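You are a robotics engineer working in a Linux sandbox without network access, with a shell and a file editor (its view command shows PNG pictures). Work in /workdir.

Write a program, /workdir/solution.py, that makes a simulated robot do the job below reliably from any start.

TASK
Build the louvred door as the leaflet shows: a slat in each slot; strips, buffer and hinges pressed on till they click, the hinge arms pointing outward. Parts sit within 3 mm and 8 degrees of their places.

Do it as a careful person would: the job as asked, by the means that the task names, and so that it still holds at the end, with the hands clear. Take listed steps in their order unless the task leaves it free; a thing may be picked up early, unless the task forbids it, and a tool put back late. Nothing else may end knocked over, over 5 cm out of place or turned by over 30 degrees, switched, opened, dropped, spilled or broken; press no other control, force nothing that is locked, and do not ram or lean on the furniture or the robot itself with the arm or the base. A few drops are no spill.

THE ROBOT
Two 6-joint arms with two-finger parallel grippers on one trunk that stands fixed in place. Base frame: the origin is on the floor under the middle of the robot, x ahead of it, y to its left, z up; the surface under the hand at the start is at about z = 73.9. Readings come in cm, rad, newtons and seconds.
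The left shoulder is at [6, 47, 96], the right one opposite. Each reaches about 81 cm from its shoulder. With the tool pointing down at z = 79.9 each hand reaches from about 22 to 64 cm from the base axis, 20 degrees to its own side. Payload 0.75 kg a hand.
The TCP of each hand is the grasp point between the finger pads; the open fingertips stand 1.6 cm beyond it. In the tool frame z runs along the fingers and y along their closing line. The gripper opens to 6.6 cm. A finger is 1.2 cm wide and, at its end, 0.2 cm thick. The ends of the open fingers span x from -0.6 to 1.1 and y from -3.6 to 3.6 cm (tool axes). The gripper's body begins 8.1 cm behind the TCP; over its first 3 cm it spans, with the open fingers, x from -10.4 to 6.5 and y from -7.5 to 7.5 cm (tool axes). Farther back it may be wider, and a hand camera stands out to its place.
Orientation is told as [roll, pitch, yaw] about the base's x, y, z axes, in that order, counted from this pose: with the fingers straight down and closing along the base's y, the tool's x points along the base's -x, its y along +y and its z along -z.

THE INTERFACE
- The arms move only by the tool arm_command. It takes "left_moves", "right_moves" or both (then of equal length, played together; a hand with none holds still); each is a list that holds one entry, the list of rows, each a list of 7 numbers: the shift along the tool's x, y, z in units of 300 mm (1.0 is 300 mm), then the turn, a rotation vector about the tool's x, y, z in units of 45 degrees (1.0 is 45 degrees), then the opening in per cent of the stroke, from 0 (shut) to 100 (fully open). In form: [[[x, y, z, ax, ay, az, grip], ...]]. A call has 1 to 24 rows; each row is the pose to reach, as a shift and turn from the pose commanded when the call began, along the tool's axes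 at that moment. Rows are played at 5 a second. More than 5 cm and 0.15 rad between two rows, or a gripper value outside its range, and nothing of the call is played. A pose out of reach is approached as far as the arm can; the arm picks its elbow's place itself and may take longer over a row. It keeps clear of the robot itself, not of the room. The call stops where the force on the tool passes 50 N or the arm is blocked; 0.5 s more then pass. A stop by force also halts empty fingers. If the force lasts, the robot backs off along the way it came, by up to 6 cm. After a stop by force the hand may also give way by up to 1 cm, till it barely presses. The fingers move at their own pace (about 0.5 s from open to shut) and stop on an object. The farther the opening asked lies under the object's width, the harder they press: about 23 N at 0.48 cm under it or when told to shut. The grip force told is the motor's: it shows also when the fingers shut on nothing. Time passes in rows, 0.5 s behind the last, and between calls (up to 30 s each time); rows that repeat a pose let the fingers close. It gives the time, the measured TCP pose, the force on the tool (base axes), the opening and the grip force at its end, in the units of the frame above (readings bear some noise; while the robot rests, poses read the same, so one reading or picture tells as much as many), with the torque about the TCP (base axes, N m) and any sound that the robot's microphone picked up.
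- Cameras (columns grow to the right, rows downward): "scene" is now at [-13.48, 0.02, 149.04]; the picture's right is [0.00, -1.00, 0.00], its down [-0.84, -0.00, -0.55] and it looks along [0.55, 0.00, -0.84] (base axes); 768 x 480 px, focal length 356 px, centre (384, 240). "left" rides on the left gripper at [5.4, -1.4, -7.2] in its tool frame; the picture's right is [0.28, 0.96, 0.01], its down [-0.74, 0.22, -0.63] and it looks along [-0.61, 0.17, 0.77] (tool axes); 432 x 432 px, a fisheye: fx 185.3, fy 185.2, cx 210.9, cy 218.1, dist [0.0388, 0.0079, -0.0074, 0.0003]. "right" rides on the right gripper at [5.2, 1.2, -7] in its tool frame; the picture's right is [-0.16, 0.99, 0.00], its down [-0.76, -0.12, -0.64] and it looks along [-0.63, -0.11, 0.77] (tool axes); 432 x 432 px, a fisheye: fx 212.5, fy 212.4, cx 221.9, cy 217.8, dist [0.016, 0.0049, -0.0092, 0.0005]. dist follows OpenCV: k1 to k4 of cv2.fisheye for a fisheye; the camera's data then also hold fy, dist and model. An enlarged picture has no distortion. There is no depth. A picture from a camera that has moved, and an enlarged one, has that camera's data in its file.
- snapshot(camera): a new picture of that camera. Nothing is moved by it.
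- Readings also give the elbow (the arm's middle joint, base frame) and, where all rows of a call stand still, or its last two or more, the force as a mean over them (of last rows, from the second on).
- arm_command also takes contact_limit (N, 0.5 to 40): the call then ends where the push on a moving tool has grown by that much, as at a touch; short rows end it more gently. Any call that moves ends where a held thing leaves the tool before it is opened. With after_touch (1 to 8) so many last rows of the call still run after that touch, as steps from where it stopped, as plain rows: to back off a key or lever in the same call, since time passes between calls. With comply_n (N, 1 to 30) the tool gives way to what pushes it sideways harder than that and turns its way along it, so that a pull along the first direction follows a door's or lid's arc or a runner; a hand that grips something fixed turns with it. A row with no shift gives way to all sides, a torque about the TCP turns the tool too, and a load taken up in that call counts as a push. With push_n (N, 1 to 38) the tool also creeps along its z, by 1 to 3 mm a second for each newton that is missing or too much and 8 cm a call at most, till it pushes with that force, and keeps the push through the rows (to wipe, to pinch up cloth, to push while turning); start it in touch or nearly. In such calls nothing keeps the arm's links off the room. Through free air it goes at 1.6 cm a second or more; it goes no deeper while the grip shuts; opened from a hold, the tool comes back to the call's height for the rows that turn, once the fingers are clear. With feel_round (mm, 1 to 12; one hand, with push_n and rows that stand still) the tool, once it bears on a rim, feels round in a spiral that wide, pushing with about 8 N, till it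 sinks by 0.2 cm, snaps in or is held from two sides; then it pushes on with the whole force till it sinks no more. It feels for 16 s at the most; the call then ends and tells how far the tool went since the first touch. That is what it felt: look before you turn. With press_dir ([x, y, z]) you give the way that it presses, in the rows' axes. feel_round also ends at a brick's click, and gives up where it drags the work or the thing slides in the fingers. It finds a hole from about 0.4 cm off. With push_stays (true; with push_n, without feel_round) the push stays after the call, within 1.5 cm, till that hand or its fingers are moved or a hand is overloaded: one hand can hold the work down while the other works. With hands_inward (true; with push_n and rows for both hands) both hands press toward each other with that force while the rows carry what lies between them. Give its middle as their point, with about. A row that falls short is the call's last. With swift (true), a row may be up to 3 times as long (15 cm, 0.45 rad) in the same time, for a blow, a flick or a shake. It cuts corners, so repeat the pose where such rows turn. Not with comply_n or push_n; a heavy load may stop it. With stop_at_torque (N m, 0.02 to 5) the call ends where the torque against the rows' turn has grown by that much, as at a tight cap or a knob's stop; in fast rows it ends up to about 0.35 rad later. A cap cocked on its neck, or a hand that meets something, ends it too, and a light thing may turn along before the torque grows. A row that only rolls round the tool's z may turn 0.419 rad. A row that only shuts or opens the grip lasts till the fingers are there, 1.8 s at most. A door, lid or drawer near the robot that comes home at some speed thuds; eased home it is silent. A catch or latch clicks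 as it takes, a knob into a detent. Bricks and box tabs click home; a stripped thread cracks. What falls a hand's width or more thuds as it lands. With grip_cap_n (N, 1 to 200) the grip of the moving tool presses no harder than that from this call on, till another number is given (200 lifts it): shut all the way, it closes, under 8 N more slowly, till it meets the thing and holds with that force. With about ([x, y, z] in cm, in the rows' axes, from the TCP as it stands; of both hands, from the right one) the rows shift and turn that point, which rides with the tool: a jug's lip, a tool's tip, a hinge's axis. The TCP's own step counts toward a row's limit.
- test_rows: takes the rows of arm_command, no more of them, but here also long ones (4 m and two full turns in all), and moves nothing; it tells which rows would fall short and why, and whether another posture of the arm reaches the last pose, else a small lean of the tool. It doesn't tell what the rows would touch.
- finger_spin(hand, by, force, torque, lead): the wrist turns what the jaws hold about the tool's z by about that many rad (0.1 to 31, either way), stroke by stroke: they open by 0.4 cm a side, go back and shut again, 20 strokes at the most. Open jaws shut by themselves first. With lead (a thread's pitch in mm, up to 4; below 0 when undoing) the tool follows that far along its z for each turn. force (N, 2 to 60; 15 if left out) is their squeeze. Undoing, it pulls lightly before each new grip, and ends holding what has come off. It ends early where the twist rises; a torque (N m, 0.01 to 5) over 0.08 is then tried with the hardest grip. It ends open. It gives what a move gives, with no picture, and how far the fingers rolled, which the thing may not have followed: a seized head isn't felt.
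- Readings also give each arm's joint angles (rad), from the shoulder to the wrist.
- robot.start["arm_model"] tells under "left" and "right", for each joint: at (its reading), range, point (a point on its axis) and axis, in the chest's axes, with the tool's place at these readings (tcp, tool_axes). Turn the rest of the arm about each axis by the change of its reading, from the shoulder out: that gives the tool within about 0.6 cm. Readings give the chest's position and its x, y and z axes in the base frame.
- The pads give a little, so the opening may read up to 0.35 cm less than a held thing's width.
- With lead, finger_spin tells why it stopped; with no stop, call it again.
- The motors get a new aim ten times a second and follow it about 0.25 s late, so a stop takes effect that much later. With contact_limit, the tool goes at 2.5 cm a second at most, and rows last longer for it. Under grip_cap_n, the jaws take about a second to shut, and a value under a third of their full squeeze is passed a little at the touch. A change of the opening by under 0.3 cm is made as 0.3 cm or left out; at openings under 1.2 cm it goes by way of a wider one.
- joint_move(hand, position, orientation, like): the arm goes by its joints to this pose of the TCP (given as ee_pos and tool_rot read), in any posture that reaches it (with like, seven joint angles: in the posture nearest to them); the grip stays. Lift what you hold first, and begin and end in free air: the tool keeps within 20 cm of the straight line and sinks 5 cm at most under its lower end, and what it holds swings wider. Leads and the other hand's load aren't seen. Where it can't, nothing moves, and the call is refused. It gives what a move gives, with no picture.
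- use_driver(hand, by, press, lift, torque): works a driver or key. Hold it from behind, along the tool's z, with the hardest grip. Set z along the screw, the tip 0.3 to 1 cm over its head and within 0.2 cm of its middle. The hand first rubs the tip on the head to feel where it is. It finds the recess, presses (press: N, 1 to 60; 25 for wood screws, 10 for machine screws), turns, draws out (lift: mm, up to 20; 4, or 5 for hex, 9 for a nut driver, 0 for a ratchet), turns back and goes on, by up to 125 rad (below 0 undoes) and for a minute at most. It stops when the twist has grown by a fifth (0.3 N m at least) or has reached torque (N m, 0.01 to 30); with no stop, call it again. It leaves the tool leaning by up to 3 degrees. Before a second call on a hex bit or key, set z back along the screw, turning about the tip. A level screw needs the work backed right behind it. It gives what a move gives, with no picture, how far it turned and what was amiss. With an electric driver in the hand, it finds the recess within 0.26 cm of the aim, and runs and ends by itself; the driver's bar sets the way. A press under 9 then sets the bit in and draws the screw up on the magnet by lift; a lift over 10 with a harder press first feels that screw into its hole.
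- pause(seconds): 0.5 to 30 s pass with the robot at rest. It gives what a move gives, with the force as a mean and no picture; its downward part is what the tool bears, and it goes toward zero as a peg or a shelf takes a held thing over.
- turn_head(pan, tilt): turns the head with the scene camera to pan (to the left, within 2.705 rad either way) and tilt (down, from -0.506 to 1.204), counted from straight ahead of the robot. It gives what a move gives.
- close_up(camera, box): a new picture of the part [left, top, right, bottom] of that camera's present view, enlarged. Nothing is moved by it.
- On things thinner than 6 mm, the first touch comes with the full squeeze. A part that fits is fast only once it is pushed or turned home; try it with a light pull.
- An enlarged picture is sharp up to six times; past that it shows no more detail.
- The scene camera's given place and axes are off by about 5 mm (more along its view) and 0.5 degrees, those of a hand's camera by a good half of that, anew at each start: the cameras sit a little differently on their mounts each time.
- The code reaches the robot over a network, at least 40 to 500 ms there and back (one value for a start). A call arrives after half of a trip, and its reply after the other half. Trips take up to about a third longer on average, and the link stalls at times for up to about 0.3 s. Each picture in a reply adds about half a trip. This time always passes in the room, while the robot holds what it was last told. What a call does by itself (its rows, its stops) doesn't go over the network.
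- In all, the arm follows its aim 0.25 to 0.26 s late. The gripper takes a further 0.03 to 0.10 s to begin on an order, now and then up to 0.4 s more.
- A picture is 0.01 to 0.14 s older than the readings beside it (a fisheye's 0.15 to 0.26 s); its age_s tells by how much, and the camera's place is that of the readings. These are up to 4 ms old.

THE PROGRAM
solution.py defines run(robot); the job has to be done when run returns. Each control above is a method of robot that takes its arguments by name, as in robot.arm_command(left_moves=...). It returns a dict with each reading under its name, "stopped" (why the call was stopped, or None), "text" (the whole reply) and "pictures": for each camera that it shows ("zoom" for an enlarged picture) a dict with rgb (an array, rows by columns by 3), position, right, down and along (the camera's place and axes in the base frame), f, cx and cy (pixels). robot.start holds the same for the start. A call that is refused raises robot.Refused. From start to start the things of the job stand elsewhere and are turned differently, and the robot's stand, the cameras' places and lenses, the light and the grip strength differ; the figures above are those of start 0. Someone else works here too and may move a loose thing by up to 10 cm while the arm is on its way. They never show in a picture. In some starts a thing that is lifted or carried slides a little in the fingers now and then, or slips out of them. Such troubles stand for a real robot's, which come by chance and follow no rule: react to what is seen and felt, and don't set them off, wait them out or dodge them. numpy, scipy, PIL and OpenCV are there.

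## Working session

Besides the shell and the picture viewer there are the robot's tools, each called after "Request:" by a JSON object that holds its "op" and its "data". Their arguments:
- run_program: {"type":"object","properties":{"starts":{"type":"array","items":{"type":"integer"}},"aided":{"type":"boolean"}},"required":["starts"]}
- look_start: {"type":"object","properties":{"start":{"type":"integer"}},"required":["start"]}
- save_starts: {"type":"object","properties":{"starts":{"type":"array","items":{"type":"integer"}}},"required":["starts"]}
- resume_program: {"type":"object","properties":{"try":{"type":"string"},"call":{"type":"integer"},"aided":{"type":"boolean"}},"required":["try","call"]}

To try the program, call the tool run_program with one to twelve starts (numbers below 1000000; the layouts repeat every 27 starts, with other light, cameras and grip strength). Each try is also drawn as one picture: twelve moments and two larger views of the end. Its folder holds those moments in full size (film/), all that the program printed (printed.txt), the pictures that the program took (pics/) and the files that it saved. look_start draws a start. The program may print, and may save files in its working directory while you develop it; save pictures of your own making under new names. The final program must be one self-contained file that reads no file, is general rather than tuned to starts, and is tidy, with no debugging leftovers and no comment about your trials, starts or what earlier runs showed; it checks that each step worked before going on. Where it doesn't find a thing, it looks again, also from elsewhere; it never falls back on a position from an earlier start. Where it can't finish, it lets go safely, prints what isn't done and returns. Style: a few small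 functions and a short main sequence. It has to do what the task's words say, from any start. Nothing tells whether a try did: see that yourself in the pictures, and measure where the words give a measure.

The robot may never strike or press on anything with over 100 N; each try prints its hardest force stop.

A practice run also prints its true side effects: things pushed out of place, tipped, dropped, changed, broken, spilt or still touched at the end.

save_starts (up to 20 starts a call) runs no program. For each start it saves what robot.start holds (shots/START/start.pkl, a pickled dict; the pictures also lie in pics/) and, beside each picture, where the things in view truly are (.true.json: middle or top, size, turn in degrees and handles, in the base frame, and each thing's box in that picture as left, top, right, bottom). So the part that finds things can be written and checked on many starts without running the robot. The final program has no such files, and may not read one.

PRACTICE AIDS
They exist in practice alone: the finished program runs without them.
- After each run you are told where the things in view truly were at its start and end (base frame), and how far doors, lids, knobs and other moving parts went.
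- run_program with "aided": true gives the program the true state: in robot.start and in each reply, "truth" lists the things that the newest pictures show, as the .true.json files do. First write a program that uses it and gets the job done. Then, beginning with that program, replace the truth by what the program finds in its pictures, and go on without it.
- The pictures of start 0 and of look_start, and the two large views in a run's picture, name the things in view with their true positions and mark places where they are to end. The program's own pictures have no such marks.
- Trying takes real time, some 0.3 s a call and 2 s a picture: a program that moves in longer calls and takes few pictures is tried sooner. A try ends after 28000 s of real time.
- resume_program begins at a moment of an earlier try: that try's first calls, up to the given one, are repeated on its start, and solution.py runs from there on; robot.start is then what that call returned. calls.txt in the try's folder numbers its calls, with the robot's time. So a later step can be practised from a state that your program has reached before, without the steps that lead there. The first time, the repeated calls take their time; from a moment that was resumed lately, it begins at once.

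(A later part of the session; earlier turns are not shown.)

```bash
cd /workdir && cat src/f_plan.py src/z_main.py
```

```text
# ---------------------------------------------------------------- grasps and their choice

HAND_OVER_COST = 3.0
AWKWARD_COST = 18.0
LAY_DOWN_COST = 15.0
SPARE = 1.4
Pick = collections.namedtuple("Pick", "cost arm grasp width skew")


class Kind:
    """A kind of part. Its grasps are tool poses in the part's frame, by [symmetry, grasp]."""

    def __init__(self, name, count, shape, scale, symmetries, holds):
        self.name, self.count, self.shape, self.symmetries = name, count, shape.scaled(scale), np.array(symmetries)
        found = []
        for (point, R, width, cost), flip in itertools.product(holds, (90, -90)[:1 + (len(symmetries) == 1)]):
            grasp = pose(np.multiply(point, scale)) @ R @ turn(Z * flip * DEG) @ TOOL_DOWN @ pose(-PINCH)
            if gap(self.shape, gripper_shape(round(width * scale + 1, 1)), grasp) > 0.3:
                found.append((grasp, round(width * scale, 1), cost))
        grasps, self.widths, self.costs = map(np.array, zip(*found))
        self.grasps = self.symmetries[:, None] @ grasps

    def for_grasps(self, function):
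        """function(grasps, their width) for all grasps."""
        values = np.zeros(self.grasps.shape[:2])
        for width in np.unique(self.widths):
            values[:, self.widths == width] = function(self.grasps[:, self.widths == width], width)
        return values

    def swap_costs(self, held, held_width):
        """What it costs to take the part by each grasp from a hand that holds it so; each hand is open in its turn."""
        def room(grasps, width):
            least = np.full(grasps.shape[:2], np.inf)
            for widths in ((held_width, width), (held_width, width + SPARE), (held_width + SPARE, width)):
                if (free := least > 0.35).any():
                    giver, taker = (gripper_shape(round(w, 1)) for w in widths)
                    least[free] = np.minimum(least[free], gap(giver, taker, inv(held) @ grasps[free]))
            return least

        rooms = self.for_grasps(room)
        return np.where(rooms > 0.35, HAND_OVER_COST + 1.3 / rooms.clip(0.35), np.inf)

    def swaps(self):
        return np.array([self.swap_costs(*held).min(0) for held in zip(self.grasps[0], self.widths)])


def holds(across, width, points, pitches, cost=0.0):
    """Pinches across one of a part's axes, pitched about it; off the middle or leaning, they cost more."""
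    R = {"x": pose(), "y": turn(Z * np.pi / 2), "z": turn(-Y * np.pi / 2)}[across]
    return [(p, R @ turn(X * a * DEG), width, cost + p[1] ** 2 / 20 + 0.8 * np.sin(a * DEG) ** 2)
            for p in points for a in pitches]


def kinds_of_kit(scale):
    leans, all_round = (-52, -45, -30, -15, 0, 15, 30, 45, 52), range(-165, 181, 15)
    halves = [turn(axis * np.pi) for axis in (0 * Z, Z, X, Y)]
    slat = (holds("x", 0.6, [(0, y, 0.8) for y in (-5, -2.5, 0, 2.5, 5)], leans)
            + holds("z", 3.2, [(0.2, y, 0) for y in (-2.5, 0, 2.5)], leans[2:-2], 1.0))
    strip = [hold for lean in leans + (180,) for hold in holds(
        "x", 1.45, [(0, y, 1.05 + 0.15 * abs(np.sin(lean * DEG))) for y in (-11, -8, -5, -2.5, 0, 2.5, 5, 8, 11)], [lean])]
    hinge = (holds("x", 1.56, [(0, y, 2.2) for y in (0, 1.3, 2.6, 3.9)], all_round)
             + holds("x", 2.56, [(0, 0, -0.7)], (-150, 150, 180), 0.5)
             + holds("y", 2.56, [(0, 0, -0.6)], (-150, 150, 180), 0.5)
             + holds("y", 5.4, [(0, 1.95, 2.2)], leans, 1.5))
    buffer = (holds("x", 1.6, [(0, 0, 0.75)], all_round) + holds("x", 1.0, [(0, 0, -0.8)], all_round, 0.5)
              + holds("z", 2.9, [(0.1, 0, 0.35)], (0,), 1.5))
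    return {"slat": Kind("slat", 8, SLAT, scale, halves, slat),
            "strip": Kind("strip", 2, STRIP, scale, halves[:2], strip),
            "hinge": Kind("hinge", 2, HINGE, scale, halves[:1], hinge),
            "buffer": Kind("buffer", 1, BUFFER, scale, [turn(Z * a * DEG) for a in all_round], buffer)}


def seats(scale):
    """The places of the parts in the frame, in the leaflet's order."""
    def at(x, y, z=0):
        return pose(np.array([x, y, z]) * scale)

    return ([("slat", at(10.5 - SLOT_PITCH * k, 0, -1.5) @ turn(Y * SLOT_LEAN)) for k in range(8)]
            + [("strip", at(0, y) @ turn(Z * np.pi / 2)) for y in (-7.8, 7.8)]
            + [("hinge", at(x, 10.3)) for x in (-10.5, 10.5)] + [("buffer", at(0, -10.3))])


def backed(T, way):
    """Poses moved by a vector, or each by its own."""
    T = T.copy()
    T[..., :3, 3] += way
    return T


def reach_costs(cell, arm, hands, way, width, but):
    """What it costs to bring the hand to each pose from the side that way points to. To graze something costs much."""
    margin = np.minimum(arm.margin(hands), arm.margin(backed(hands, 4 * way)))
    room = np.full(margin.shape, -np.inf)
    room[margin > 0.03] = cell.room(arm, gripper_shape(round(width, 1)), hands[margin > 0.03], but)
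    tight = 0.3 / room.clip(0.05) + (room < 0.05) * (AWKWARD_COST - 50 * room.clip(-1))
    stretch = (1.1 - arm.ik(hands)[..., 2]).clip(0)
    return np.where(room > -0.25, 0.15 / margin.clip(0.03) + tight + 4 * stretch ** 2, np.inf)


def press_costs(cell, arm, hands, width, part):
    """The same for a press, which needs room for a command far below the hand."""
    costs = reach_costs(cell, arm, hands, Z, width, [part])
    fine = np.isfinite(costs)
    if fine.any():
        aims = np.array([q + 42 * arm.strain(q, T[:3, 3]) - arm.offset for q, T in zip(arm.ik(hands[fine]), hands[fine])])
        room = gap(cell.trunk.bulk, gripper_shape(2), np.array([arm.fk(q) for q in aims]))
        costs[fine] += 12 * ((room < -0.2) | np.any(aims != aims.clip(*JOINT_RANGE), 1))
    return costs


def seat_costs(cell, arm, part, seat, grasps, width):
    """A slat is let go before it is home, and is held by its faces for that, so that no finger is under it."""
    if part.kind.name != "slat":
        return press_costs(cell, arm, cell.frame.pose @ seat @ shift(z=0.15) @ grasps, width + 0.3, part)
    goal = cell.frame.pose @ seat @ shift(z=1.0)
    return reach_costs(cell, arm, goal @ grasps, goal[:3, 2], width + 0.3, [part]) + (np.inf if width > 1 else 0)


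def pick_costs(cell, arm, part, skew):
    def costs(grasps, width):
        hands = part.pose @ grasps @ skew
        return reach_costs(cell, arm, hands, Z, min(width + SPARE, STROKE), [part]) + 6 * hands[..., 2, 1] ** 2

    return part.kind.for_grasps(costs)


def choose_pick(cell, part, to_go, tries=60):
    """The best way to pick a part up; where it is hard to get at, the hand is skewed against the grasp."""
    skews, costs, later = [], [], np.array([[cell.varied(to_go[arm])] for arm in cell.arms])
    for attempt in range(tries):
        angles = RANDOM.uniform(-1, 1, 3) * [0.4, 0.15, 0.4] * min(1, 4 * attempt / tries)
        skews.append(pose(PINCH) @ turn(angles) @ pose(-PINCH))
        costs.append([pick_costs(cell, arm, part, skews[-1]) for arm in cell.arms] + later + 12 * size(angles[::2]))
        if np.min(costs) <= later.min() + 12 + attempt / 6:
            break
    attempt, side, symmetry, index = np.unravel_index(np.argmin(costs), np.shape(costs))
    log("pick", cell.arms[side].name, gname(part.kind, index), np.min(costs), attempt, twist(skews[attempt])[3:])
    return Pick(np.min(costs), cell.arms[side], part.kind.grasps[symmetry, index], part.kind.widths[index], skews[attempt])


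def costs_to_go(cell, part, seat):
    """For each arm and grasp, what it costs from there to seat the part; it may be handed over or laid down on the way."""
    kind = part.kind
    direct = {arm: kind.for_grasps(functools.partial(seat_costs, cell, arm, part, seat)).min(0) + 2 * kind.costs
              for arm in cell.arms}
    costs = direct
    for _ in range(3):
        costs = {arm: np.minimum(direct[arm], kind.costs + (kind.swaps + costs[cell.other(arm)]).min(1))
                 for arm in cell.arms}
    return {arm: np.minimum(costs[arm], fresh_start(costs) + kind.costs) for arm in cell.arms}


def fresh_start(to_go):
    """What it costs to lay a part down and to seat it from there."""
    return LAY_DOWN_COST + min(costs.min() for costs in to_go.values())


def cheapest(costs, complaint):
    """The index of the least cost."""
    if not np.isfinite(costs).any():
        raise Failed(complaint)
    return np.unravel_index(np.argmin(costs), np.shape(costs))


# ---------------------------------------------------------------- the job

def prepare(cell):
    """Finds the door frame, from another side if need be, then calibrates on it and finds the parts."""
    for pan, tilt in ((0, 0.88), (0, 0.9), (0.06, 0.95), (-0.06, 0.82)):
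        cell.robot.call("turn_head", pan=pan, tilt=tilt)
        try:
            find_frame(cell, look_over(cell))
            cell.fixtures = backdrop(cell)
            calibrate(cell)
            cell.kinds = kinds_of_kit(cell.scale)
            return survey(cell)
        except Failed as mishap:
            reason = mishap
            failed(cell, mishap)
    raise Lost(reason)


def mount(cell, name, seat):
    """Fills one seat, with a fresh look at the bench after each mishap."""
    part, cell.mishaps = None, 0
    checkpoint(cell, name)
    while not part or part.holder is not cell.frame:
        try:
            if cell.mishaps:
                recover(cell, part)
            part = next_part(cell, cell.kinds[name])
            (slot_in if name == "slat" else press_on)(cell, part, seat)
            part.holder, part.place = cell.frame, seat
        except Failed as mishap:
            failed(cell, mishap)
            cell.mishaps += 1
            if cell.mishaps == 8:
                raise Lost(mishap) from None


def clear_hands(cell):
    """Lays down what is still held, and takes the hands away."""
    for part in cell.held_by(*cell.arms):
        with contextlib.suppress(Failed):
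            put_down(cell, part)
    with contextlib.suppress(Failed):
        retreat(cell)


def report(cell):
    done = collections.Counter(part.name for part in cell.held_by(cell.frame))
    left = collections.Counter(name for name, _ in seats(cell.scale)) - done
    print("Not done: " + ", ".join(f"{count} x {name}" for name, count in left.items()) if left else "The door is built.")


def run(robot):
    cell = Cell(robot)
    try:
        prepare(cell)
        for name, seat in seats(cell.scale):
            mount(cell, name, seat)
    except Lost as reason:
        print(f"Stopped: {reason}.")
    clear_hands(cell)
    report(cell)
```

```bash
cd /workdir && cat src/h_skills.py
```

```text
# ---------------------------------------------------------------- handling

LYING_PLAY = np.array([0.3, 0.3, 0.15, 0.015, 0.015, 0.03])
HELD_PLAY = np.array([0.25, 0.04, 0.25, 0.025, 0.06, 0.015])
SLIP = np.array([2.0, 0.02, 0.8, 0.01, 0.5, 0.01])
IN_GRIP_FORCE = 38
PUSH_POINTS = {"strip": [(0, y, 1.55) for y in (0, 6, -6, 0)], "hinge": [(0, 0.2, 2.88)] * 3, "buffer": [(0, 0, 1.2)] * 3}


def look(cell, loose, arms, tag=""):
    """Measures a part, and maybe the frame, anew with these hands' cameras and the scene camera."""
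    def slipped(poses, k):
        pinch = part.holder.hand @ pose(PINCH)
        poses = pinch @ scatter(k * SLIP, len(poses)) @ inv(pinch) @ poses
        return poses[clearance(part.shape, (inv(poses) @ pinch)[:, None, :3, 3]) < 0.3]

    def best_fit():
        return max(cell.fit(loose, views).refine(), cell.fit(loose, views).search().refine(), key=lambda fit: fit.score)

    part = next(iter(loose))
    views = [cell.hand_view(arm) for arm in arms] + [cell.zoom(part.skin)]
    if part.holder:
        slip = twist(pose(-PINCH) @ part.place @ part.grasp @ pose(PINCH)) * [1, 0.5, 1, 0.5, 1, 0.5]
        part.place = pose(PINCH) @ untwist(slip) @ pose(-PINCH) @ inv(part.grasp)
    fits = [(best_fit(), part.place)]
    if part.holder and fits[0][0].worst_match(0) < 0.6:
        keep(cell, "wide", views, loose)
        part.place = inv(part.holder.hand) @ breed(part.kind, views, slipped(np.array([part.pose] * 6000), 1), slipped)
        fits.append((best_fit(), part.place))
    fit, part.place = max(fits, key=lambda pair: pair[0].match(0))
    cell.accept(loose, fit)
    show(fit, tag)
    log("look", tag, [round(float(f.match(0)), 2) for f, _ in fits], tally(fit), "like", min(evidence(cell, part, view)[0] for view in views), *fit.x.reshape(-1, 6)[:len(loose)].round(2))
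    keep(cell, tag + part.name, views, loose)
    for index, thing in enumerate(loose):
        colours = min([0.7] + [evidence(cell, thing, view)[0] for view in views]) if thing is not cell.frame else 0.35
        if fit.match(index) + 0.3 * colours < 0.65 or fit.worst_match(index) < 0.27:
            keep(cell, "bad", views, loose)
            raise Failed(f"the {thing.name} is not where it should be")


def approach(arm, goal, way, distances, points=PINCH[None], within=0.25):
    """Nears a hand pose along one line, in steps that each make good the last one's error, till the points are in line."""
    for distance in distances:
        arm.slide(backed(goal, way * distance))
        if (arm.hand - goal)[:3, 3] @ way - distance > (1.3 if distance == distances[0] else 0.75):
            raise Failed(f"something is in the {arm.name} hand's way")
    for _ in range(3):
        if size(np.cross(apply(arm.hand, points) - apply(goal, points), way)).max() > within:
            arm.slide(backed(goal, way * distances[-1]))
    log("   err", distance, twist(inv(backed(goal, way * distance)) @ arm.hand), arm.q[2])


def close_on(arm, part, width):
    arm.grip(0)
    log("closed", arm.width, width)
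    if not width - 0.45 < arm.width < width + 0.6:
        raise Failed(f"the {part.kind.name} is not between the {arm.name} fingers")


def take_hold(cell, thing, pick):
    """Takes the open hand over a thing that lies somewhere, looks at it, and closes the fingers on it."""
    park(cell, cell.other(pick.arm))
    pick.arm.grip(pick.width + SPARE)
    travel(cell, pick.arm, backed(thing.pose @ pick.grasp @ pick.skew, 4 * Z))
    expected = thing.pose[:3, 3]
    look(cell, {thing: LYING_PLAY}, [pick.arm], "pick")
    if size(thing.pose[:3, 3] - expected) > 0.8:
        raise Failed(f"the {thing.name} has been moved")
    approach(pick.arm, thing.pose @ pick.grasp @ pick.skew, Z, (2.6, 1.6, 0.5, 0))
    close_on(pick.arm, thing, pick.width)


def frame_moves(cell):
    """Places close by to which the door frame can be drawn by an end rail, each with the hold for that."""
    def room(place):
        return min(cell.room(cell.arms[0], thing.bulk, backed(place @ inv(frame.pose) @ thing.pose, 0.6 * Z)[None], door)[0] for thing in door)

    frame, moves = cell.frame, []
    door = [frame] + cell.held_by(frame)
    for end in (-1, 1):
        frame.kind = Kind("frame", 1, FRAME, cell.scale, [pose()], holds("x", 3.0, [(15 * end, 0, -0.5)], range(-45, 46, 15)))
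        hold = choose_pick(cell, frame, dict.fromkeys(cell.arms, frame.kind.costs))
        for along, aside, _ in ring(0, 0, 0, 1, 8):
            place = frame.pose @ shift(3 * along - 12 * end) @ turn(Z * 0.3 * aside) @ shift(12 * end)
            if hold.cost < AWKWARD_COST and hold.arm.margin(place @ hold.grasp @ hold.skew) > 0.03 and room(place) > room(frame.pose) - 0.1:
                moves.append((place, hold))
    return moves


def make_room(cell, part, seat, cost):
    """Draws the door frame a little aside, if the part is then much easier to fetch and seat than at this cost."""
    park(cell, *cell.arms)
    frame, first, moves, costs = cell.frame, cell.frame.place, frame_moves(cell), []
    for place, _ in moves:
        frame.place = place
        costs.append(choose_pick(cell, part, costs_to_go(cell, part, seat), 20).cost)
    frame.place = first
    log("make room", cost, np.round(costs))
    if min(costs, default=np.inf) < cost - AWKWARD_COST / 2:
        place, hold = moves[np.argmin(costs)]
        take_hold(cell, frame, hold)
        hold.arm.slide(place @ inv(frame.place) @ hold.arm.hand, free=False)
        frame.place = place
        hold.arm.grip(hold.width + SPARE)
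        withdraw(cell, hold.arm)
        find_frame(cell, look_over(cell))


def pick_up(cell, part, seat):
    """Picks a part up in the way that leads best to its seat."""
    pick = choose_pick(cell, part, costs_to_go(cell, part, seat))
    if pick.cost > AWKWARD_COST:
        make_room(cell, part, seat, pick.cost)
        pick = choose_pick(cell, part, costs_to_go(cell, part, seat))
    if not np.isfinite(pick.cost):
        raise Failed(f"no hand can get at the {part.kind.name}")
    take_hold(cell, part, pick)
    part.taken(pick.arm, pick.grasp, pick.width)
    pick.arm.slide(backed(pick.arm.hand, 5 * Z))
    look(cell, {part: HELD_PLAY}, [pick.arm], "lifted")


def put_down(cell, part):
    """Lays a held part on a free spot of the bench, as low as it will lie."""
    arm, downs = part.holder, [down for down, _ in LOOKS[part.name].rests]
    rests = np.array([pose(R=Rotation.align_vectors(-Z, down)[0].as_matrix()) @ turn(Y * roll) @ symmetry
                      for down in downs for roll in np.linspace(-1.5, 1.5, 11) for symmetry in part.kind.symmetries])
    rests[:, 2, 3] = cell.table + 0.15 - apply(rests, part.shape.skin)[..., 2].min(1)
    rests = rests[apply(rests @ inv(part.place), gripper_shape(part.width).skin)[..., 2].min(1) > cell.table]
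    sites = np.array([shift(x, y * arm.side) @ turn(Z * yaw) for x, y, yaw in RANDOM.uniform((30, 0, -np.pi), (54, 50, np.pi), (100, 3))])
    hands = (sites[:, None] @ rests @ inv(part.place)).reshape(-1, 4, 4)
    hands = RANDOM.permutation(hands[arm.margin(hands) > 0.25])[:1500]
    hands = hands[cell.hand_room(arm, hands) > 0]
    heights = apply(hands @ part.place, part.shape.skin)[..., 2].mean(1)
    nearest = np.min([gap(thing.bulk, part.bulk, inv(thing.pose) @ hands @ part.place) for thing in cell.things() if thing is not part], 0)
    goal = hands[cheapest(10 * heights - nearest.clip(None, 6) + 2 * hands[:, 2, 2], f"there is no room to lay the {part.name} down")]
    park(cell, cell.other(arm))
    travel(cell, arm, backed(goal, 4 * Z))
    approach(arm, goal, Z, (2, 0.7, 0))
    let_go(cell, part)


def meeting_place(cell, part, grasp):
    """A pose of the part in free air at which both hands reach their grasps with ease, and the scene camera sees it."""
    def cost_of(i):
        hands = [places[[i]] @ inv(part.place), places[[i]] @ grasp @ shift(z=-3)]
        if min(cell.hand_room(giver, hands[0]), cell.room(giver, gripper_shape(3), hands[1])) < 4:
            return np.inf
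        back = inv(cell.overview.eye)
        return costs[i] + 5 * hidden(apply(back @ places[i], part.shape.skin), [(gripper_shape(3), back @ T[0]) for T in hands]).mean()

    giver, taker = part.holder, cell.other(part.holder)
    places = np.tile(np.eye(4), (6000, 1, 1))
    places[:, :3, :3] = Rotation.random(len(places), RANDOM).as_matrix()
    places[:, :3, 3] = RANDOM.uniform((30, -8, 90), (42, 8, 102), (len(places), 3))
    places = places @ inv(grasp)
    costs = cell.varied(np.zeros(len(places)))
    for arm, hands in ((giver, places @ inv(part.place)), (taker, places @ grasp), (taker, places @ grasp @ shift(z=-6))):
        margin = arm.margin(hands)
        costs += np.where(margin > 0.1, 1 / margin.clip(0.1), np.inf) + 2 * arm.side * hands[:, 1, 2]
        costs += 0.3 * np.abs(arm.ik(hands)[:, 3:] - [0, 1.3, arm.q[5]]).sum(1)
    best = np.argsort(costs)[:25]
    return places[best[cheapest([cost_of(i) for i in best], "there is no place for a hand-over")]]


def hand_over(cell, part, grasp, width):
    giver, taker = part.holder, cell.other(part.holder)
    park(cell, taker)
    travel(cell, giver, meeting_place(cell, part, grasp) @ inv(part.place))
    taker.grip(width + SPARE)
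    travel(cell, taker, part.pose @ grasp @ shift(z=-5))
    look(cell, {part: HELD_PLAY}, cell.arms, "meet")
    goal = part.pose @ grasp
    approach(taker, goal, -goal[:3, 2], (2, 0.4, 0))
    close_on(taker, part, width)
    part.taken(taker, grasp, width)
    giver.grip(giver.width + SPARE)
    clear = giver.hand @ shift(z=-5)
    giver.slide(clear)
    if size(giver.hand[:3, 3] - clear[:3, 3]) > 2.5:
        raise Failed(f"the {giver.name} hand has not come free")
    look(cell, {part: HELD_PLAY}, cell.arms, "taken")
    park(cell, giver)


def bring(cell, part, seat):
    """Picks the part up and changes the grip on it till a hand can seat it; returns the seat as it is turned then."""
    kind, distrust = part.kind, 4 * cell.mishaps if part.holder else 0
    for _ in range(6):
        if not part.holder:
            pick_up(cell, part, seat)
        arm, held, to_go = part.holder, inv(part.place), costs_to_go(cell, part, seat)
        like = np.argmin(np.abs(kind.grasps - held).sum((2, 3)).min(0))
        direct = seat_costs(cell, arm, part, seat, kind.symmetries @ held, part.width) + kind.costs[like]
        swaps = kind.swap_costs(held, part.width) + to_go[cell.other(arm)]
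        log("bring", direct.min(), swaps.min(), distrust)
        if direct.min() + distrust < min(swaps.min(), fresh_start(to_go)):
            return seat @ kind.symmetries[np.argmin(direct)]
        if swaps.min() + distrust / 2 < fresh_start(to_go):
            symmetry, index = np.unravel_index(np.argmin(cell.varied(swaps)), swaps.shape)
            log("swap", gname(kind, index))
            hand_over(cell, part, kind.grasps[symmetry, index], kind.widths[index])
        else:
            put_down(cell, part)
        distrust = -1
    raise Failed(f"no hand can seat the {kind.name}")


def post_witness(cell, arm, part):
    """Sets the other hand where its camera sees the part from the side, which this arm's own does not."""
    def merit(hand):
        back = inv(hand @ witness.mount)
        points = apply(back, part.skin)
        scene = [(shape, back @ T) for shape, T in cell.bodies(arm) + [(gripper_shape(STROKE), hand)]]
        seen = ~hidden(points, scene) & (unit(points)[:, 2] > 0.65)
        return np.mean(seen * (0.3 + np.abs(unit(points) @ (back @ arm.hand)[:3, 1])) / size(points))

    witness = cell.other(arm)
    hands = [hand for distance in (16, 24) for hand in vantages(cell, witness, part.skin.mean(0) - 3 * Z, distance, 0.6, 1200)]
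    if hands:
        log("witness", len(hands), 100 * max(map(merit, hands)))
        witness.grip(STROKE)
        travel(cell, witness, max(hands, key=merit))


def misfit(cell, part, seat, way, tag=""):
    """Measures by eye how far the part lies from its seat at most: along the way in, and across it."""
    look(cell, {part: HELD_PLAY if part.holder else LYING_PLAY, cell.frame: FRAME_PLAY}, cell.arms, tag)
    offsets = part.skin - apply(cell.frame.pose @ seat, part.shape.skin)
    log("   misfit", np.abs(offsets @ way).max(), size(np.cross(offsets, way)).max(), twist(inv(cell.frame.pose @ seat) @ part.pose))
    return np.abs(offsets @ way).max(), size(np.cross(offsets, way)).max()


def entries(cell, part, seat, way, mouth, depths):
    """Lines the held part up over the seat's mouth, leads it in till it meets something, and yields; and so again."""
    def goal(height=0.0):
        return backed(cell.frame.pose @ seat @ inv(part.place), way * height)

    arm = part.holder
    park(cell, cell.other(arm))
    travel(cell, arm, goal(mouth + 3))
    post_witness(cell, arm, part)
    for _ in range(5):
        for heights in ([mouth + 1.7], [mouth + 1.1, mouth + 0.7]):
            approach(arm, goal(), way, heights, within=1)
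            misfit(cell, part, seat, way, "hover")
        approach(arm, goal(), way, [mouth + 0.25], apply(part.place, part.shape.skin), 0.12)
        for depth in depths:
            arm.slide(goal(depth), free=False)
            log("   rel", depth, twist(inv(cell.frame.pose @ seat) @ part.pose), force(arm))
            if (arm.hand - goal(depth))[:3, 3] @ way > 0.5:
                break
        yield
        arm.slide(backed(arm.hand, way * 2.5))
    raise Failed(f"the {part.name} does not go in")


def let_go(cell, part):
    """Opens the fingers and draws them back."""
    arm = part.holder
    part.place, part.holder = part.pose, None
    widths = [part.width + spare for spare in (1.4, 1.1, 0.8, 0.6)]
    arm.grip(next((w for w in widths if cell.room(arm, gripper_shape(round(w, 1)), arm.hand[None], [part]) > 0.1), widths[-1]))
    withdraw(cell, arm)


def withdraw(cell, arm):
    """Moves the hand a little on the straight way that has most room."""
    back = -arm.hand[:3, 2]
    ways = unit(np.array([Z, back, Z + 0.99 * back] + [back + 0.7 * k * arm.hand[:3, 0] for k in (-1, 1)]))
    hands = [np.array([backed(arm.hand, way * d) for d in (0.7, 1.5, 2.5, 4)]) for way in ways]
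    merits = [cell.hand_room(arm, path).clip(None, 1.5).sum() - 9 * (arm.margin(path).min() < 0) for path in hands]
    arm.slide(hands[np.argmax(merits)][-1])


def slot_in(cell, part, seat):
    """Slides a slat down its slots."""
    seat = bring(cell, part, seat)
    way, mouth = (cell.frame.pose @ turn(Y * SLOT_LEAN))[:3, 2], 3.65 * cell.scale
    for _ in entries(cell, part, seat, way, mouth, [mouth - 0.3, mouth - 0.75, mouth - 1.2]):
        height, aside = misfit(cell, part, seat, way, "in")
        if height < mouth - 0.75 and aside < 0.45:
            break
    arm, depths = part.holder, np.array([0.4, 0.7, 1.0, 1.3, 1.6])
    hands = np.array([backed(cell.frame.pose @ seat @ inv(part.place), way * depth) for depth in depths])
    free = cell.room(arm, gripper_shape(round(part.width + 0.8, 1)), hands) > 0.15
    log("   depth", depths[free])
    arm.slide(hands[np.argmax(free) if free.any() else -1], free=False)
    let_go(cell, part)
    confirm(cell, part, seat)


def push_home(cell, part, seat, point):
    """Presses on a seated part with shut fingers, as upright as an arm allows. The buffer's tip goes between them."""
    def onto_point(hand):
        ends = apply(hand, FINGER_END)
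        return backed(hand, apply(part.pose, np.array(point)) - ends[ends[:, 2] < ends[:, 2].min() + 0.15].mean(0))

    hands = np.array([onto_point(turn(Z * yaw * DEG) @ turn(Y * lean * DEG) @ TOOL_DOWN)
                      for yaw in range(0, 360, 20) for lean in range(-50, 51, 10)])
    costs = [press_costs(cell, arm, hands, 2, part) + 10 * hands[:, 2, 2] + 0.3 * size(arm.ik(hands) - arm.q) for arm in cell.arms]
    side, index = cheapest(costs, f"no hand can press the {part.name}")
    arm, hand = cell.arms[side], hands[index]
    log("push", arm.name, hand[:3, 2], np.min(costs))
    park(cell, cell.other(arm))
    arm.grip(2 if part.name == "buffer" else 0)
    travel(cell, arm, backed(hand, 2.5 * Z))
    post_witness(cell, arm, part)
    confirm(cell, part, seat)
    approach(arm, onto_point(hand), Z, (1.5, 0.7, 0.25), within=0.12)
    arm.grip(0)
    arm.slide(onto_point(hand), free=False)
    arm.press(apply(part.pose, np.array(point)), 42)
    arm.grip(2)
    withdraw(cell, arm)


def press_on(cell, part, seat):
    """Sets a strip, hinge or buffer on its seat and presses it till it clicks: in the grip, and if need be from above."""
    def clicked():
        return cell.robot.clicks > clicks

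    seat = bring(cell, part, seat)
    arm, clicks, mouth = part.holder, cell.robot.clicks, 1.1 * cell.scale
    for _ in entries(cell, part, seat, Z, mouth, [0.9, 0.5, 0.1]):
        if clicked() or misfit(cell, part, seat, Z, "in")[0] < mouth - 0.35:
            break
    arm.press(apply(arm.hand, PINCH) if part.name == "strip" else part.pose[:3, 3], IN_GRIP_FORCE)
    let_go(cell, part)
    for point in PUSH_POINTS[part.name]:
        if not clicked():
            push_home(cell, part, seat, point)
    if not clicked():
        raise Failed(f"the {part.name} does not click home")


def confirm(cell, part, seat):
    """Checks by eye that a part that has been let go sits in its seat."""
    part.place = cell.frame.pose @ seat
    if max(misfit(cell, part, seat, Z, "seated")) > 0.6:
        raise Failed(f"the {part.name} does not sit in its seat")


def retreat(cell):
    """Gets both hands clear and parks them, the empty one first."""
    for arm in sorted(cell.arms, key=lambda arm: len(cell.held_by(arm))):
        if arm.opening == 0 and not cell.held_by(arm):
            arm.grip(arm.width + SPARE)
        if cell.hand_room(arm, arm.hand[None]) < 3:
            withdraw(cell, arm)
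        park(cell, arm)


def recover(cell, part):
    """After a mishap with a part: sees whether it is still held, gets the hands clear, and looks the bench over anew."""
    if part and part.holder in cell.arms:
        part.holder.grip(0)
        if part.holder.width < 0.15:
            part.place, part.holder = part.pose, None
            cell.parts.remove(part)
            cell.leads.append(part)
    retreat(cell)
    survey(cell)
    if part and not part.holder and missing(cell, part.kind):
        hunt(cell, part.kind, part.pose)
```

```bash
cd /workdir && cat src/g_find.py
```

```text
# ---------------------------------------------------------------- finding things

# A thing's paint, how long its straight edges show, how it may rest (its direction that points down, and its height
# over the bench), and the least likeness at which it counts as found.
Look = collections.namedtuple("Look", "paint lengths rests least")
HINGE_DOWNS = [-Z, (0, 0.62, -0.78), (0.3, 0.57, -0.77), (-0.3, 0.57, -0.77), (0.86, 0, 0.5), (-0.86, 0, 0.5), Z, (0, -1, 0.2)]
LOOKS = {
    "frame": Look("white", (8, 40), [(-Z, 0)], 0.4),
    "holder": Look("wood", (5, 31), [(-Z, 0), (X, 0)], 0.66),
    "racked slat": Look("lit blue", (4, 22), [(-Z, 0.8)], 0.62),
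    "slat": Look("blue", (4, 20), [(X, 0)], 0.5),
    "strip": Look("white", (6, 36), [(-Z, 0), (X, 0), (Z, 0)], 0.58),
    "hinge": Look("steel", (1.2, 7), [(down, 0) for down in HINGE_DOWNS] + [(-Z, 0.55)], 0.5),
    "buffer": Look("grey", (0.5, 3.2), [(X, 0)], 0.33),
}
FOUND_PLAY = np.array([0.4, 0.4, 0.1, 0.03, 0.03, 0.06])
CLOSE_PLAY = np.array([0.4, 0.4, 0.3, 0.09, 0.09, 0.06])


def surface(samples, depth=0.0):
    """The places of edge samples on the rounded surface, or that deep under it."""
    return samples[:, :3] + (samples[:, 12:13] - depth) * unit(samples[:, 6:9] + samples[:, 9:12])


def spots(shape, paint):
    """Points just inside a shape, where its paint shows."""
    rims = shape.samples[size(shape.samples[:, 6:9] - shape.samples[:, 9:12]) > 0.1]
    if paint == "lit blue":
        rims = rims[rims[:, 2] > rims[:, 2].max() - 0.05]
    return surface(rims[np.linspace(0, len(rims) - 1, 24).astype(int)], 0.25)


def guesses(view, shape, down, level, segments):
    """Poses of a shape resting at a level, such that one of its long edges runs along one of the segments."""
    R = Rotation.align_vectors(-Z, down)[0].as_matrix()
    P, along = surface(shape.samples) @ R.T, shape.samples[:, 3:6] @ R.T
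    _, line, count = np.unique(np.c_[np.cross(P, along), along].round(2), axis=0, return_inverse=True, return_counts=True)
    usable = np.flatnonzero((count[line] > 0.6 * count.max()) & (np.abs(along[:, 2]) < 0.8))
    i, j = (index.ravel() for index in np.meshgrid(np.arange(len(segments)), usable[::len(usable) // 250 + 1]))
    points = view.ground(segments.mean(1)[i], level + P[j, 2] - np.min(shape.skin @ R[2]))
    plane = np.cross(*view.rays(segments).swapaxes(0, 1))[i]
    heading = np.arctan2(plane[:, 1], plane[:, 0]) - np.arctan2(along[j, 1], along[j, 0])
    swing = np.arccos(np.clip(-plane[:, 2] * along[j, 2] / size(plane[:, :2]) / size(along[j, :2]), -1, 1))
    j, points = np.r_[j, j], np.r_[points, points]
    poses = np.tile(np.eye(4), (len(j), 1, 1))
    poses[:, :3, :3] = Rotation.from_rotvec(np.outer(np.r_[heading + swing, heading - swing], Z)).as_matrix() @ R
    poses[:, :3, 3] = points - np.einsum("nij,nj->ni", poses[:, :3, :3], surface(shape.samples)[j])
    sight = np.einsum("nij,ni->nj", poses[:, :3, :3], view.eye[:3, 3] - points)
    return poses[np.sum(sight * shape.samples[j, 6:9], 1) * np.sum(sight * shape.samples[j, 9:12], 1) < 0]


def painted(view, shape, paint, poses, unseen, trust=0.0):
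    """How well the colours suit a shape at each of these poses; unseen(points) tells which points don't count."""
    T = inv(view.eye) @ poses
    points = apply(T, spots(shape, paint))
    seen = ~unseen(points.reshape(-1, 3)).reshape(points.shape[:2]) + 1e-6
    share = np.average(view.at(view.paints[paint], view.project(points)), 1, seen)
    share = trust + (share - trust) * (3 * seen.mean(1)).clip(0, 1)
    if not len(shape.dots):
        return share
    tone = np.average(view.at(view.tone, view.project(points)).mean(2), 1, seen)
    dots = apply(T, shape.dots)
    black = ((tone[:, None] - view.at(view.tone, view.project(dots)).mean(2)) / 0.2).clip(0, 1)
    black[unseen(dots.reshape(-1, 3)).reshape(black.shape)] = 0.7
    facing = (4 * -np.sum(T[:, :3, 2] * unit(T[:, :3, 3]), 1) + 4 * (paint == "grey")).clip(0, 1)
    return share * (0.9 + facing * (0.5 * black.mean(1) - 0.4))


def edged(view, paint, uv, normals, rim, tolerance):
    """How well the picture bears out each edge sample; beyond an outline, the paint should end."""
    beyond = rim * view.at(view.paints[paint], uv + 4 * normals)
    return (1 - (0.2 if paint in ("steel", "wood") else 0.6) * beyond) / (1 + (view.edge_distance(uv, normals) / tolerance) ** 2)


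def outlined(view, shape, paint, poses, covered):
    """How well the edges suit a shape at each of these poses; covered ones count a little against it."""
    samples = shape.samples[RANDOM.permutation(len(shape.samples))[:160]]
    T = inv(view.eye) @ poses
    f1, f2 = (inv(T)[:, :3, 3] @ n.T - np.sum(n * samples[:, :3], 1) for n in (samples[:, 6:9], samples[:, 9:12]))
    i, j = np.nonzero((f1 * f2 < 0) | ((f1 > 0) & (samples[:, 13] > 0)))
    uv, ahead, inside = (view.project(np.einsum("nij,nj->ni", T[i, :3, :3], P[j]) + T[i, :3, 3])
                         for P in (surface(samples), surface(samples) + 0.01 * samples[:, 3:6], surface(samples, 0.1)))
    normals = unit(ahead - uv)[:, ::-1] * [1, -1]
    normals[np.sum(normals * (inside - uv), 1) > 0] *= -1
    borne = edged(view, paint, uv, normals, f1[i, j] * f2[i, j] < 0, 2.5)
    seen = ~view.at(covered, uv) & view.shows(uv)
    return np.bincount(i, borne * seen, len(T)) / (np.bincount(i, 0.4 + 0.6 * seen, len(T)) + 1)


def rating(view, shape, paint, poses, covered, most=6000):
    """Colours and edges together; only the poses with the best colours are rated."""
    colours = painted(view, shape, paint, poses, lambda P: view.at(covered, view.project(P)))
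    good, scores = np.argsort(-colours)[:min(most, np.sum(colours > 0.3))], np.zeros(len(poses))
    scores[good] = colours[good] * outlined(view, shape, paint, poses[good], covered)
    return scores


def breed(kind, views, poses, vary):
    """The pose of a part that suits the views best, bred from these; vary(poses, k) gives changed ones."""
    masks, paint = [view.covered(view.bodies) for view in views], LOOKS[kind.name].paint
    for k in np.geomspace(1, 0.1, 8):
        scores = sum(rating(view, kind.shape, paint, poses, mask, 1500) for view, mask in zip(views, masks))
        best = poses[np.argsort(-scores)[:30]]
        poses = np.r_[best, vary(best.repeat(10, 0), k)]
    return best[0]


def evidence(cell, thing, view):
    """How well a view's colours suit a thing where it is taken to be, how well each edge sample does, and how many are hidden."""
    others = scene_of(other for other in cell.things() if other is not thing) + view.bodies
    unseen = functools.partial(hidden, scene=[(shape, inv(view.eye) @ T) for shape, T in others])
    paint, T = LOOKS[thing.name].paint, inv(view.eye) @ thing.pose
    P, along, rim = view.edges(thing.shape, T)
    seen = ~unseen(apply(T, P))
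    colours = painted(view, thing.shape, paint, thing.pose[None], lambda P: unseen(P) | ~view.shows(view.project(P)), 0.6)
    return colours[0], edged(view, paint, *view.place(T, P[seen], along[seen]), rim[seen], 2.0), np.sum(~seen)


def likeness(cell, thing, views):
    """All that in one figure (0 to 1); what is hidden counts a little against the thing."""
    found = [evidence(cell, thing, view) for view in views]
    expected = 3 + sum(len(edges) + 0.2 * unseen / len(views) for _, edges, unseen in found)
    return sum(colours * edges.sum() for colours, edges, _ in found) / expected


def proposals(cell, view, name, shape, rests, known, area):
    """Rated poses of a thing in an area of a view, away from the known things."""
    paint, (shortest, longest), _, _ = LOOKS[name]
    covered, ends = view.covered(scene_of(known)), view.ground(view.segments, cell.table + 1.5)
    middles, lengths = ends.mean(1)[:, :2], size(ends[:, 0] - ends[:, 1])
    keep = (lengths > shortest) & (lengths < longest) & np.all(middles.clip(*area) == middles, 1)
    keep &= ~view.at(covered, view.segments.mean(1))
    keep &= ~hidden(apply(inv(view.eye), ends.mean(1)), [(body, inv(view.eye) @ T) for body, T in view.bodies])
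    poses, scores = np.zeros((0, 4, 4)), np.zeros(0)
    for down, level in rests * bool(keep.any()):
        more = guesses(view, shape, down, cell.table + level, view.segments[keep])
        rated = rating(view, shape, paint, more, covered, min(6000, 48000 // len(rests)))
        poses, scores = np.r_[poses, more[rated > 0.1]], np.r_[scores, rated[rated > 0.1]]
    return poses, scores


def candidates(cell, view, name, shape, count, known, area=WORK_AREA):
    """The likeliest of them for a thing that rests on the bench, each unlike the others."""
    poses, scores = proposals(cell, view, name, shape, LOOKS[name].rests, known, area)
    points, best = apply(poses, shape.skin.mean(0)[None])[:, 0], []
    while len(best) < count and np.any(scores > 0.1):
        i = np.argmax(scores)
        best.append(Thing(name, shape, poses[i]))
        apart = size(points - points[i])
        axes = np.sum(poses[:, :3, :3] * poses[i, :3, :3], 1)
        alike = axes[:, 2] > 0.9 if name == "buffer" else (axes if name in ("hinge", "frame") else np.abs(axes)).min(1) > 0.97
        scores = scores * np.where(apart < 2.5, np.where(alike & (apart < 0.15 * LOOKS[name].lengths[1]), 0, 0.9), 1)
    return best


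def sift(cell, things, views, count, play):
    """Fits each of the things to the views and gives up to count that are borne out, the best first."""
    rated, found = [], []
    for thing in things:
        thing.place = thing.nudged(untwist(cell.fit({thing: play}, views, live=False).refine().x))
        rated.append((likeness(cell, thing, views), thing))
    for score, thing in sorted(rated, key=lambda pair: -pair[0]):
        uv = views[0].pixels(apply(thing.pose, spots(thing.shape, LOOKS[thing.name].paint)))
        if score > LOOKS[thing.name].least and views[0].at(views[0].covered(scene_of(found)), uv).mean() < 0.4:
            found.append(thing)
    log("find", things and things[0].name, count, [("*" if t in found else "") + "%d" % (100 * s) for s, t in sorted(rated, key=lambda p: -p[0])[:count + 3]], *[t.pose[:3, 3].round(1) for t in found[:3]])
    return found[:count]


def find(cell, view, name, shape, count):
    """Up to count more things of a kind that the panorama shows."""
    things = candidates(cell, view, name, shape, count + 10, cell.things())
    return sift(cell, things, [view], count, FOUND_PLAY)


def tumbled(cell, kind, views, area):
    """Likely poses of a part that may lean on something or lie on top of it."""
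    def free(poses):
        return poses[cell.room(cell.arms[0], kind.shape, poses) > -0.25]

    def vary(poses, k):
        return free(poses @ scatter(k * np.r_[0.6, 0.6, 0.6, 0.6 / levers], len(poses)))

    levers = np.array([size(np.cross(kind.shape.skin, axis)).max() for axis in (X, Y, Z)])
    for view in views:
        rests = [(down + RANDOM.normal(0, tilt, 3) * [1, min(1, 3 / levers[0]), 1], level)
                 for down, _ in LOOKS[kind.name].rests[:4] for tilt in (0, 0.3, 0.6, 1.5, 3)
                 for level in np.array([0, 1.7, FRAME_HEIGHT]) * cell.scale]
        poses, scores = proposals(cell, view, kind.name, kind.shape, rests, [cell.trunk], area)
        poses = free(poses[np.argsort(-scores)[:5000]])
        if len(poses):
            yield Thing(kind.name, kind.shape, breed(kind, views, poses, vary))


def backdrop(cell):
    """The leaflets and the wall, as blocks that begin where the bench is last seen."""
    view, blocks = cell.overview, []
    ways = np.array([turn(Z * a)[:3, 0] for a in np.arange(-48, 48.1, 0.5) * DEG])
    grid = np.r_[view.eye[:2, 3], cell.table] + ways[:, None] * np.arange(125, 50, -0.5)[:, None]
    tones = view.at(view.tone, view.pixels(grid))
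    white = np.median(view.at(view.tone, view.pixels(apply(cell.frame.pose, spots(cell.frame.shape, "white")))), 0)
    bench = size(hue(tones - view.bench)) < size(hue(tones - white))
    bench |= view.at(view.covered(scene_of(cell.things()), 1), view.pixels(grid))
    bench[:, -8:] = True
    labels = ndimage.label(ndimage.binary_opening(bench, np.ones((3, 3))))[0]
    feet = ndimage.median_filter(np.argmax(labels == labels[0, -1], 1), 11)
    rim = cv2.approxPolyDP(grid[np.arange(len(grid)), feet, :2].astype(np.float32), 1.5, False)[:, 0]
    rim = np.c_[rim, np.full(len(rim), cell.table)]
    for a, b in zip(rim, rim[1:]):
        away = np.cross(unit(b - a), Z)
        if away @ unit((a + b) / 2 - np.r_[view.eye[:2, 3], cell.table]) > 0.6:
            foot = np.array([a, b, b + 20 * away, a + 20 * away])
            blocks.append(Thing("backdrop", Shape(1).solid(foot, foot + 30 * Z + 7 * away), pose()))
    return blocks


def find_frame(cell, view):
    """Finds the door frame; the first time, its size too."""
    shapes = [cell.frame.shape] if cell.frame else [FRAME.scaled(k) for k in (0.92, 0.96, 1, 1.04, 1.08, 1.12)]
    fits = []
    for shape in shapes:
        for guess in candidates(cell, view, "frame", shape, 4 if cell.frame else 2, [cell.trunk]):
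            def place(x, T=guess.place):
                return pose(x[:3]) @ T @ turn(Z * x[3])

            fit = Fit([view], lambda x: [[(shape, inv(view.eye) @ place(x) @ scaling(1 + x[4]))]],
                      [0.6, 0.6, 0.01, 0.03, 0.001 if cell.frame else 0.02]).search().refine()
            fits.append((fit.match(0), place(fit.x), (1 + fit.x[4]) * shape.skin.max() / FRAME.skin.max()))
    match, place, scale = max(fits, key=lambda entry: entry[0], default=(0, None, None))
    log("frame", sorted(round(float(f[0]), 2) for f in fits), scale)
    if match < LOOKS["frame"].least:
        raise Failed("the door frame is not to be seen")
    if not cell.frame:
        cell.scale, cell.frame = scale, Thing("frame", FRAME.scaled(scale), place)
    cell.frame.place = place


def look_over(cell):
    """The panorama, with the arms out of the way."""
    park(cell, *cell.arms)
    cell.overview = cell.scene_view(cell.robot.snapshot("scene"))
    return cell.panorama()


def missing(cell, kind):
    return kind.count - sum(part.kind is kind for part in cell.parts)


def enlist(cell, kind, parts, doubtful):
    for part in parts:
        part.kind, part.doubtful = kind, doubtful
    cell.parts += parts


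def survey(cell):
    """Finds the loose things anew with the scene camera; their old places and the runners-up are kept as leads."""
    view, slat = look_over(cell), cell.kinds["slat"]
    find_frame(cell, view)
    cell.leads = cell.held_by(None) + cell.leads
    rack = [thing for thing in cell.fixtures if thing.name == "rack"]
    cell.parts, cell.fixtures = [part for part in cell.parts if part.holder], []
    racked = find(cell, view, "racked slat", slat.shape, missing(cell, slat))
    enlist(cell, slat, racked, False)
    cell.fixtures += [Thing("rack", RACK_BAY.scaled(cell.scale), part.place) for part in racked]
    cell.fixtures += [bay for bay in rack if all(size((bay.place - part.place)[:3, 3]) > 1.5 for part in racked)]
    cell.fixtures += backdrop(cell)
    for name, kind in cell.kinds.items():
        if count := missing(cell, kind):
            found = find(cell, view, name, kind.shape, count + 2)
            enlist(cell, kind, found[:count], True)
            cell.leads += found[count:]
    cell.fixtures += find(cell, view, "holder", HOLDER.scaled(cell.scale), 1)
    show_things(cell, view, "survey")


def look_about(cell, kind, point, reach, lead, anyhow):
    """Looks for a part about a point, with the scene camera and with a hand's camera from two sides."""
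    park(cell, *cell.arms)
    area = point[:2] + [[-reach], [reach]]
    views = [cell.zoom(rectangle(*area.T, point[2]))]
    for k in (1, 1.4, 2):
        arm, hands = max(((arm, vantages(cell, arm, point, k * (11 + reach / 2), 0.35 * k)) for arm in cell.arms), key=lambda pair: len(pair[1]))
        if len(hands) > 3:
            break
    ways = unit(apply(hands, arm.mount[None, :3, 3])[:, 0] - point)
    for _ in range(min(2, len(hands))):
        apart = np.min([size(ways - unit(view.eye[:3, 3] - point)) for view in views], 0)
        travel(cell, arm, hands[np.argmax(apart.clip(0, 0.7) + 1.5 * ways[:, 2])])
        views.insert(0, cell.hand_view(arm))
    keep(cell, "about", views, kind.name, area)
    known, things = [thing for thing in cell.things() if thing.name != "holder"], [Thing(kind.name, kind.shape, lead)]
    for view in views:
        things += candidates(cell, view, kind.name, kind.shape, 10, known, area)
    found = sift(cell, things, views, 1, CLOSE_PLAY)
    if anyhow:
        found = sift(cell, found + list(tumbled(cell, kind, views, area)), views, 1, CLOSE_PLAY)
    enlist(cell, kind, found, False)
    show_things(cell, views, "about", found)
    return found[0] if found else None


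def hunt(cell, kind, lead):
    """Looks for a part under the place where one was last seen or suspected."""
    return look_about(cell, kind, np.r_[lead[:2, 3], cell.table + 1], 16, lead, True)


def known_part(cell, kind):
    """A part of this kind that is in a hand, or whose place is sure or proves right from near by."""
    def rank(part):
        return not part.holder, part.doubtful, size(part.pose[:3, 3] - cell.frame.pose[:3, 3])

    for part in sorted((part for part in cell.held_by(*cell.arms, None) if part.kind is kind), key=rank):
        if not part.doubtful:
            return part
        cell.parts.remove(part)
        if found := look_about(cell, kind, part.skin.mean(0), size(part.shape.skin).max() + 2, part.pose, False):
            return found
    return None


def next_part(cell, kind):
    """A part of this kind; if need be, the leads are followed and then the whole bench is searched."""
    part = known_part(cell, kind)
    if not part:
        survey(cell)
        part = known_part(cell, kind)
    places = [lead.pose for lead in cell.leads if lead.shape is kind.shape]
    places += [shift(x, y) for y in (-24, -48, 0, 24, 48) for x in (42, 62, 22)]
    while places and not part:
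        part = hunt(cell, kind, places[0])
        places = [place for place in places if size(place[:2, 3] - places[0][:2, 3]) > 7]
    if not part:
        raise Lost(f"a {kind.name} is nowhere to be seen")
    return part
```

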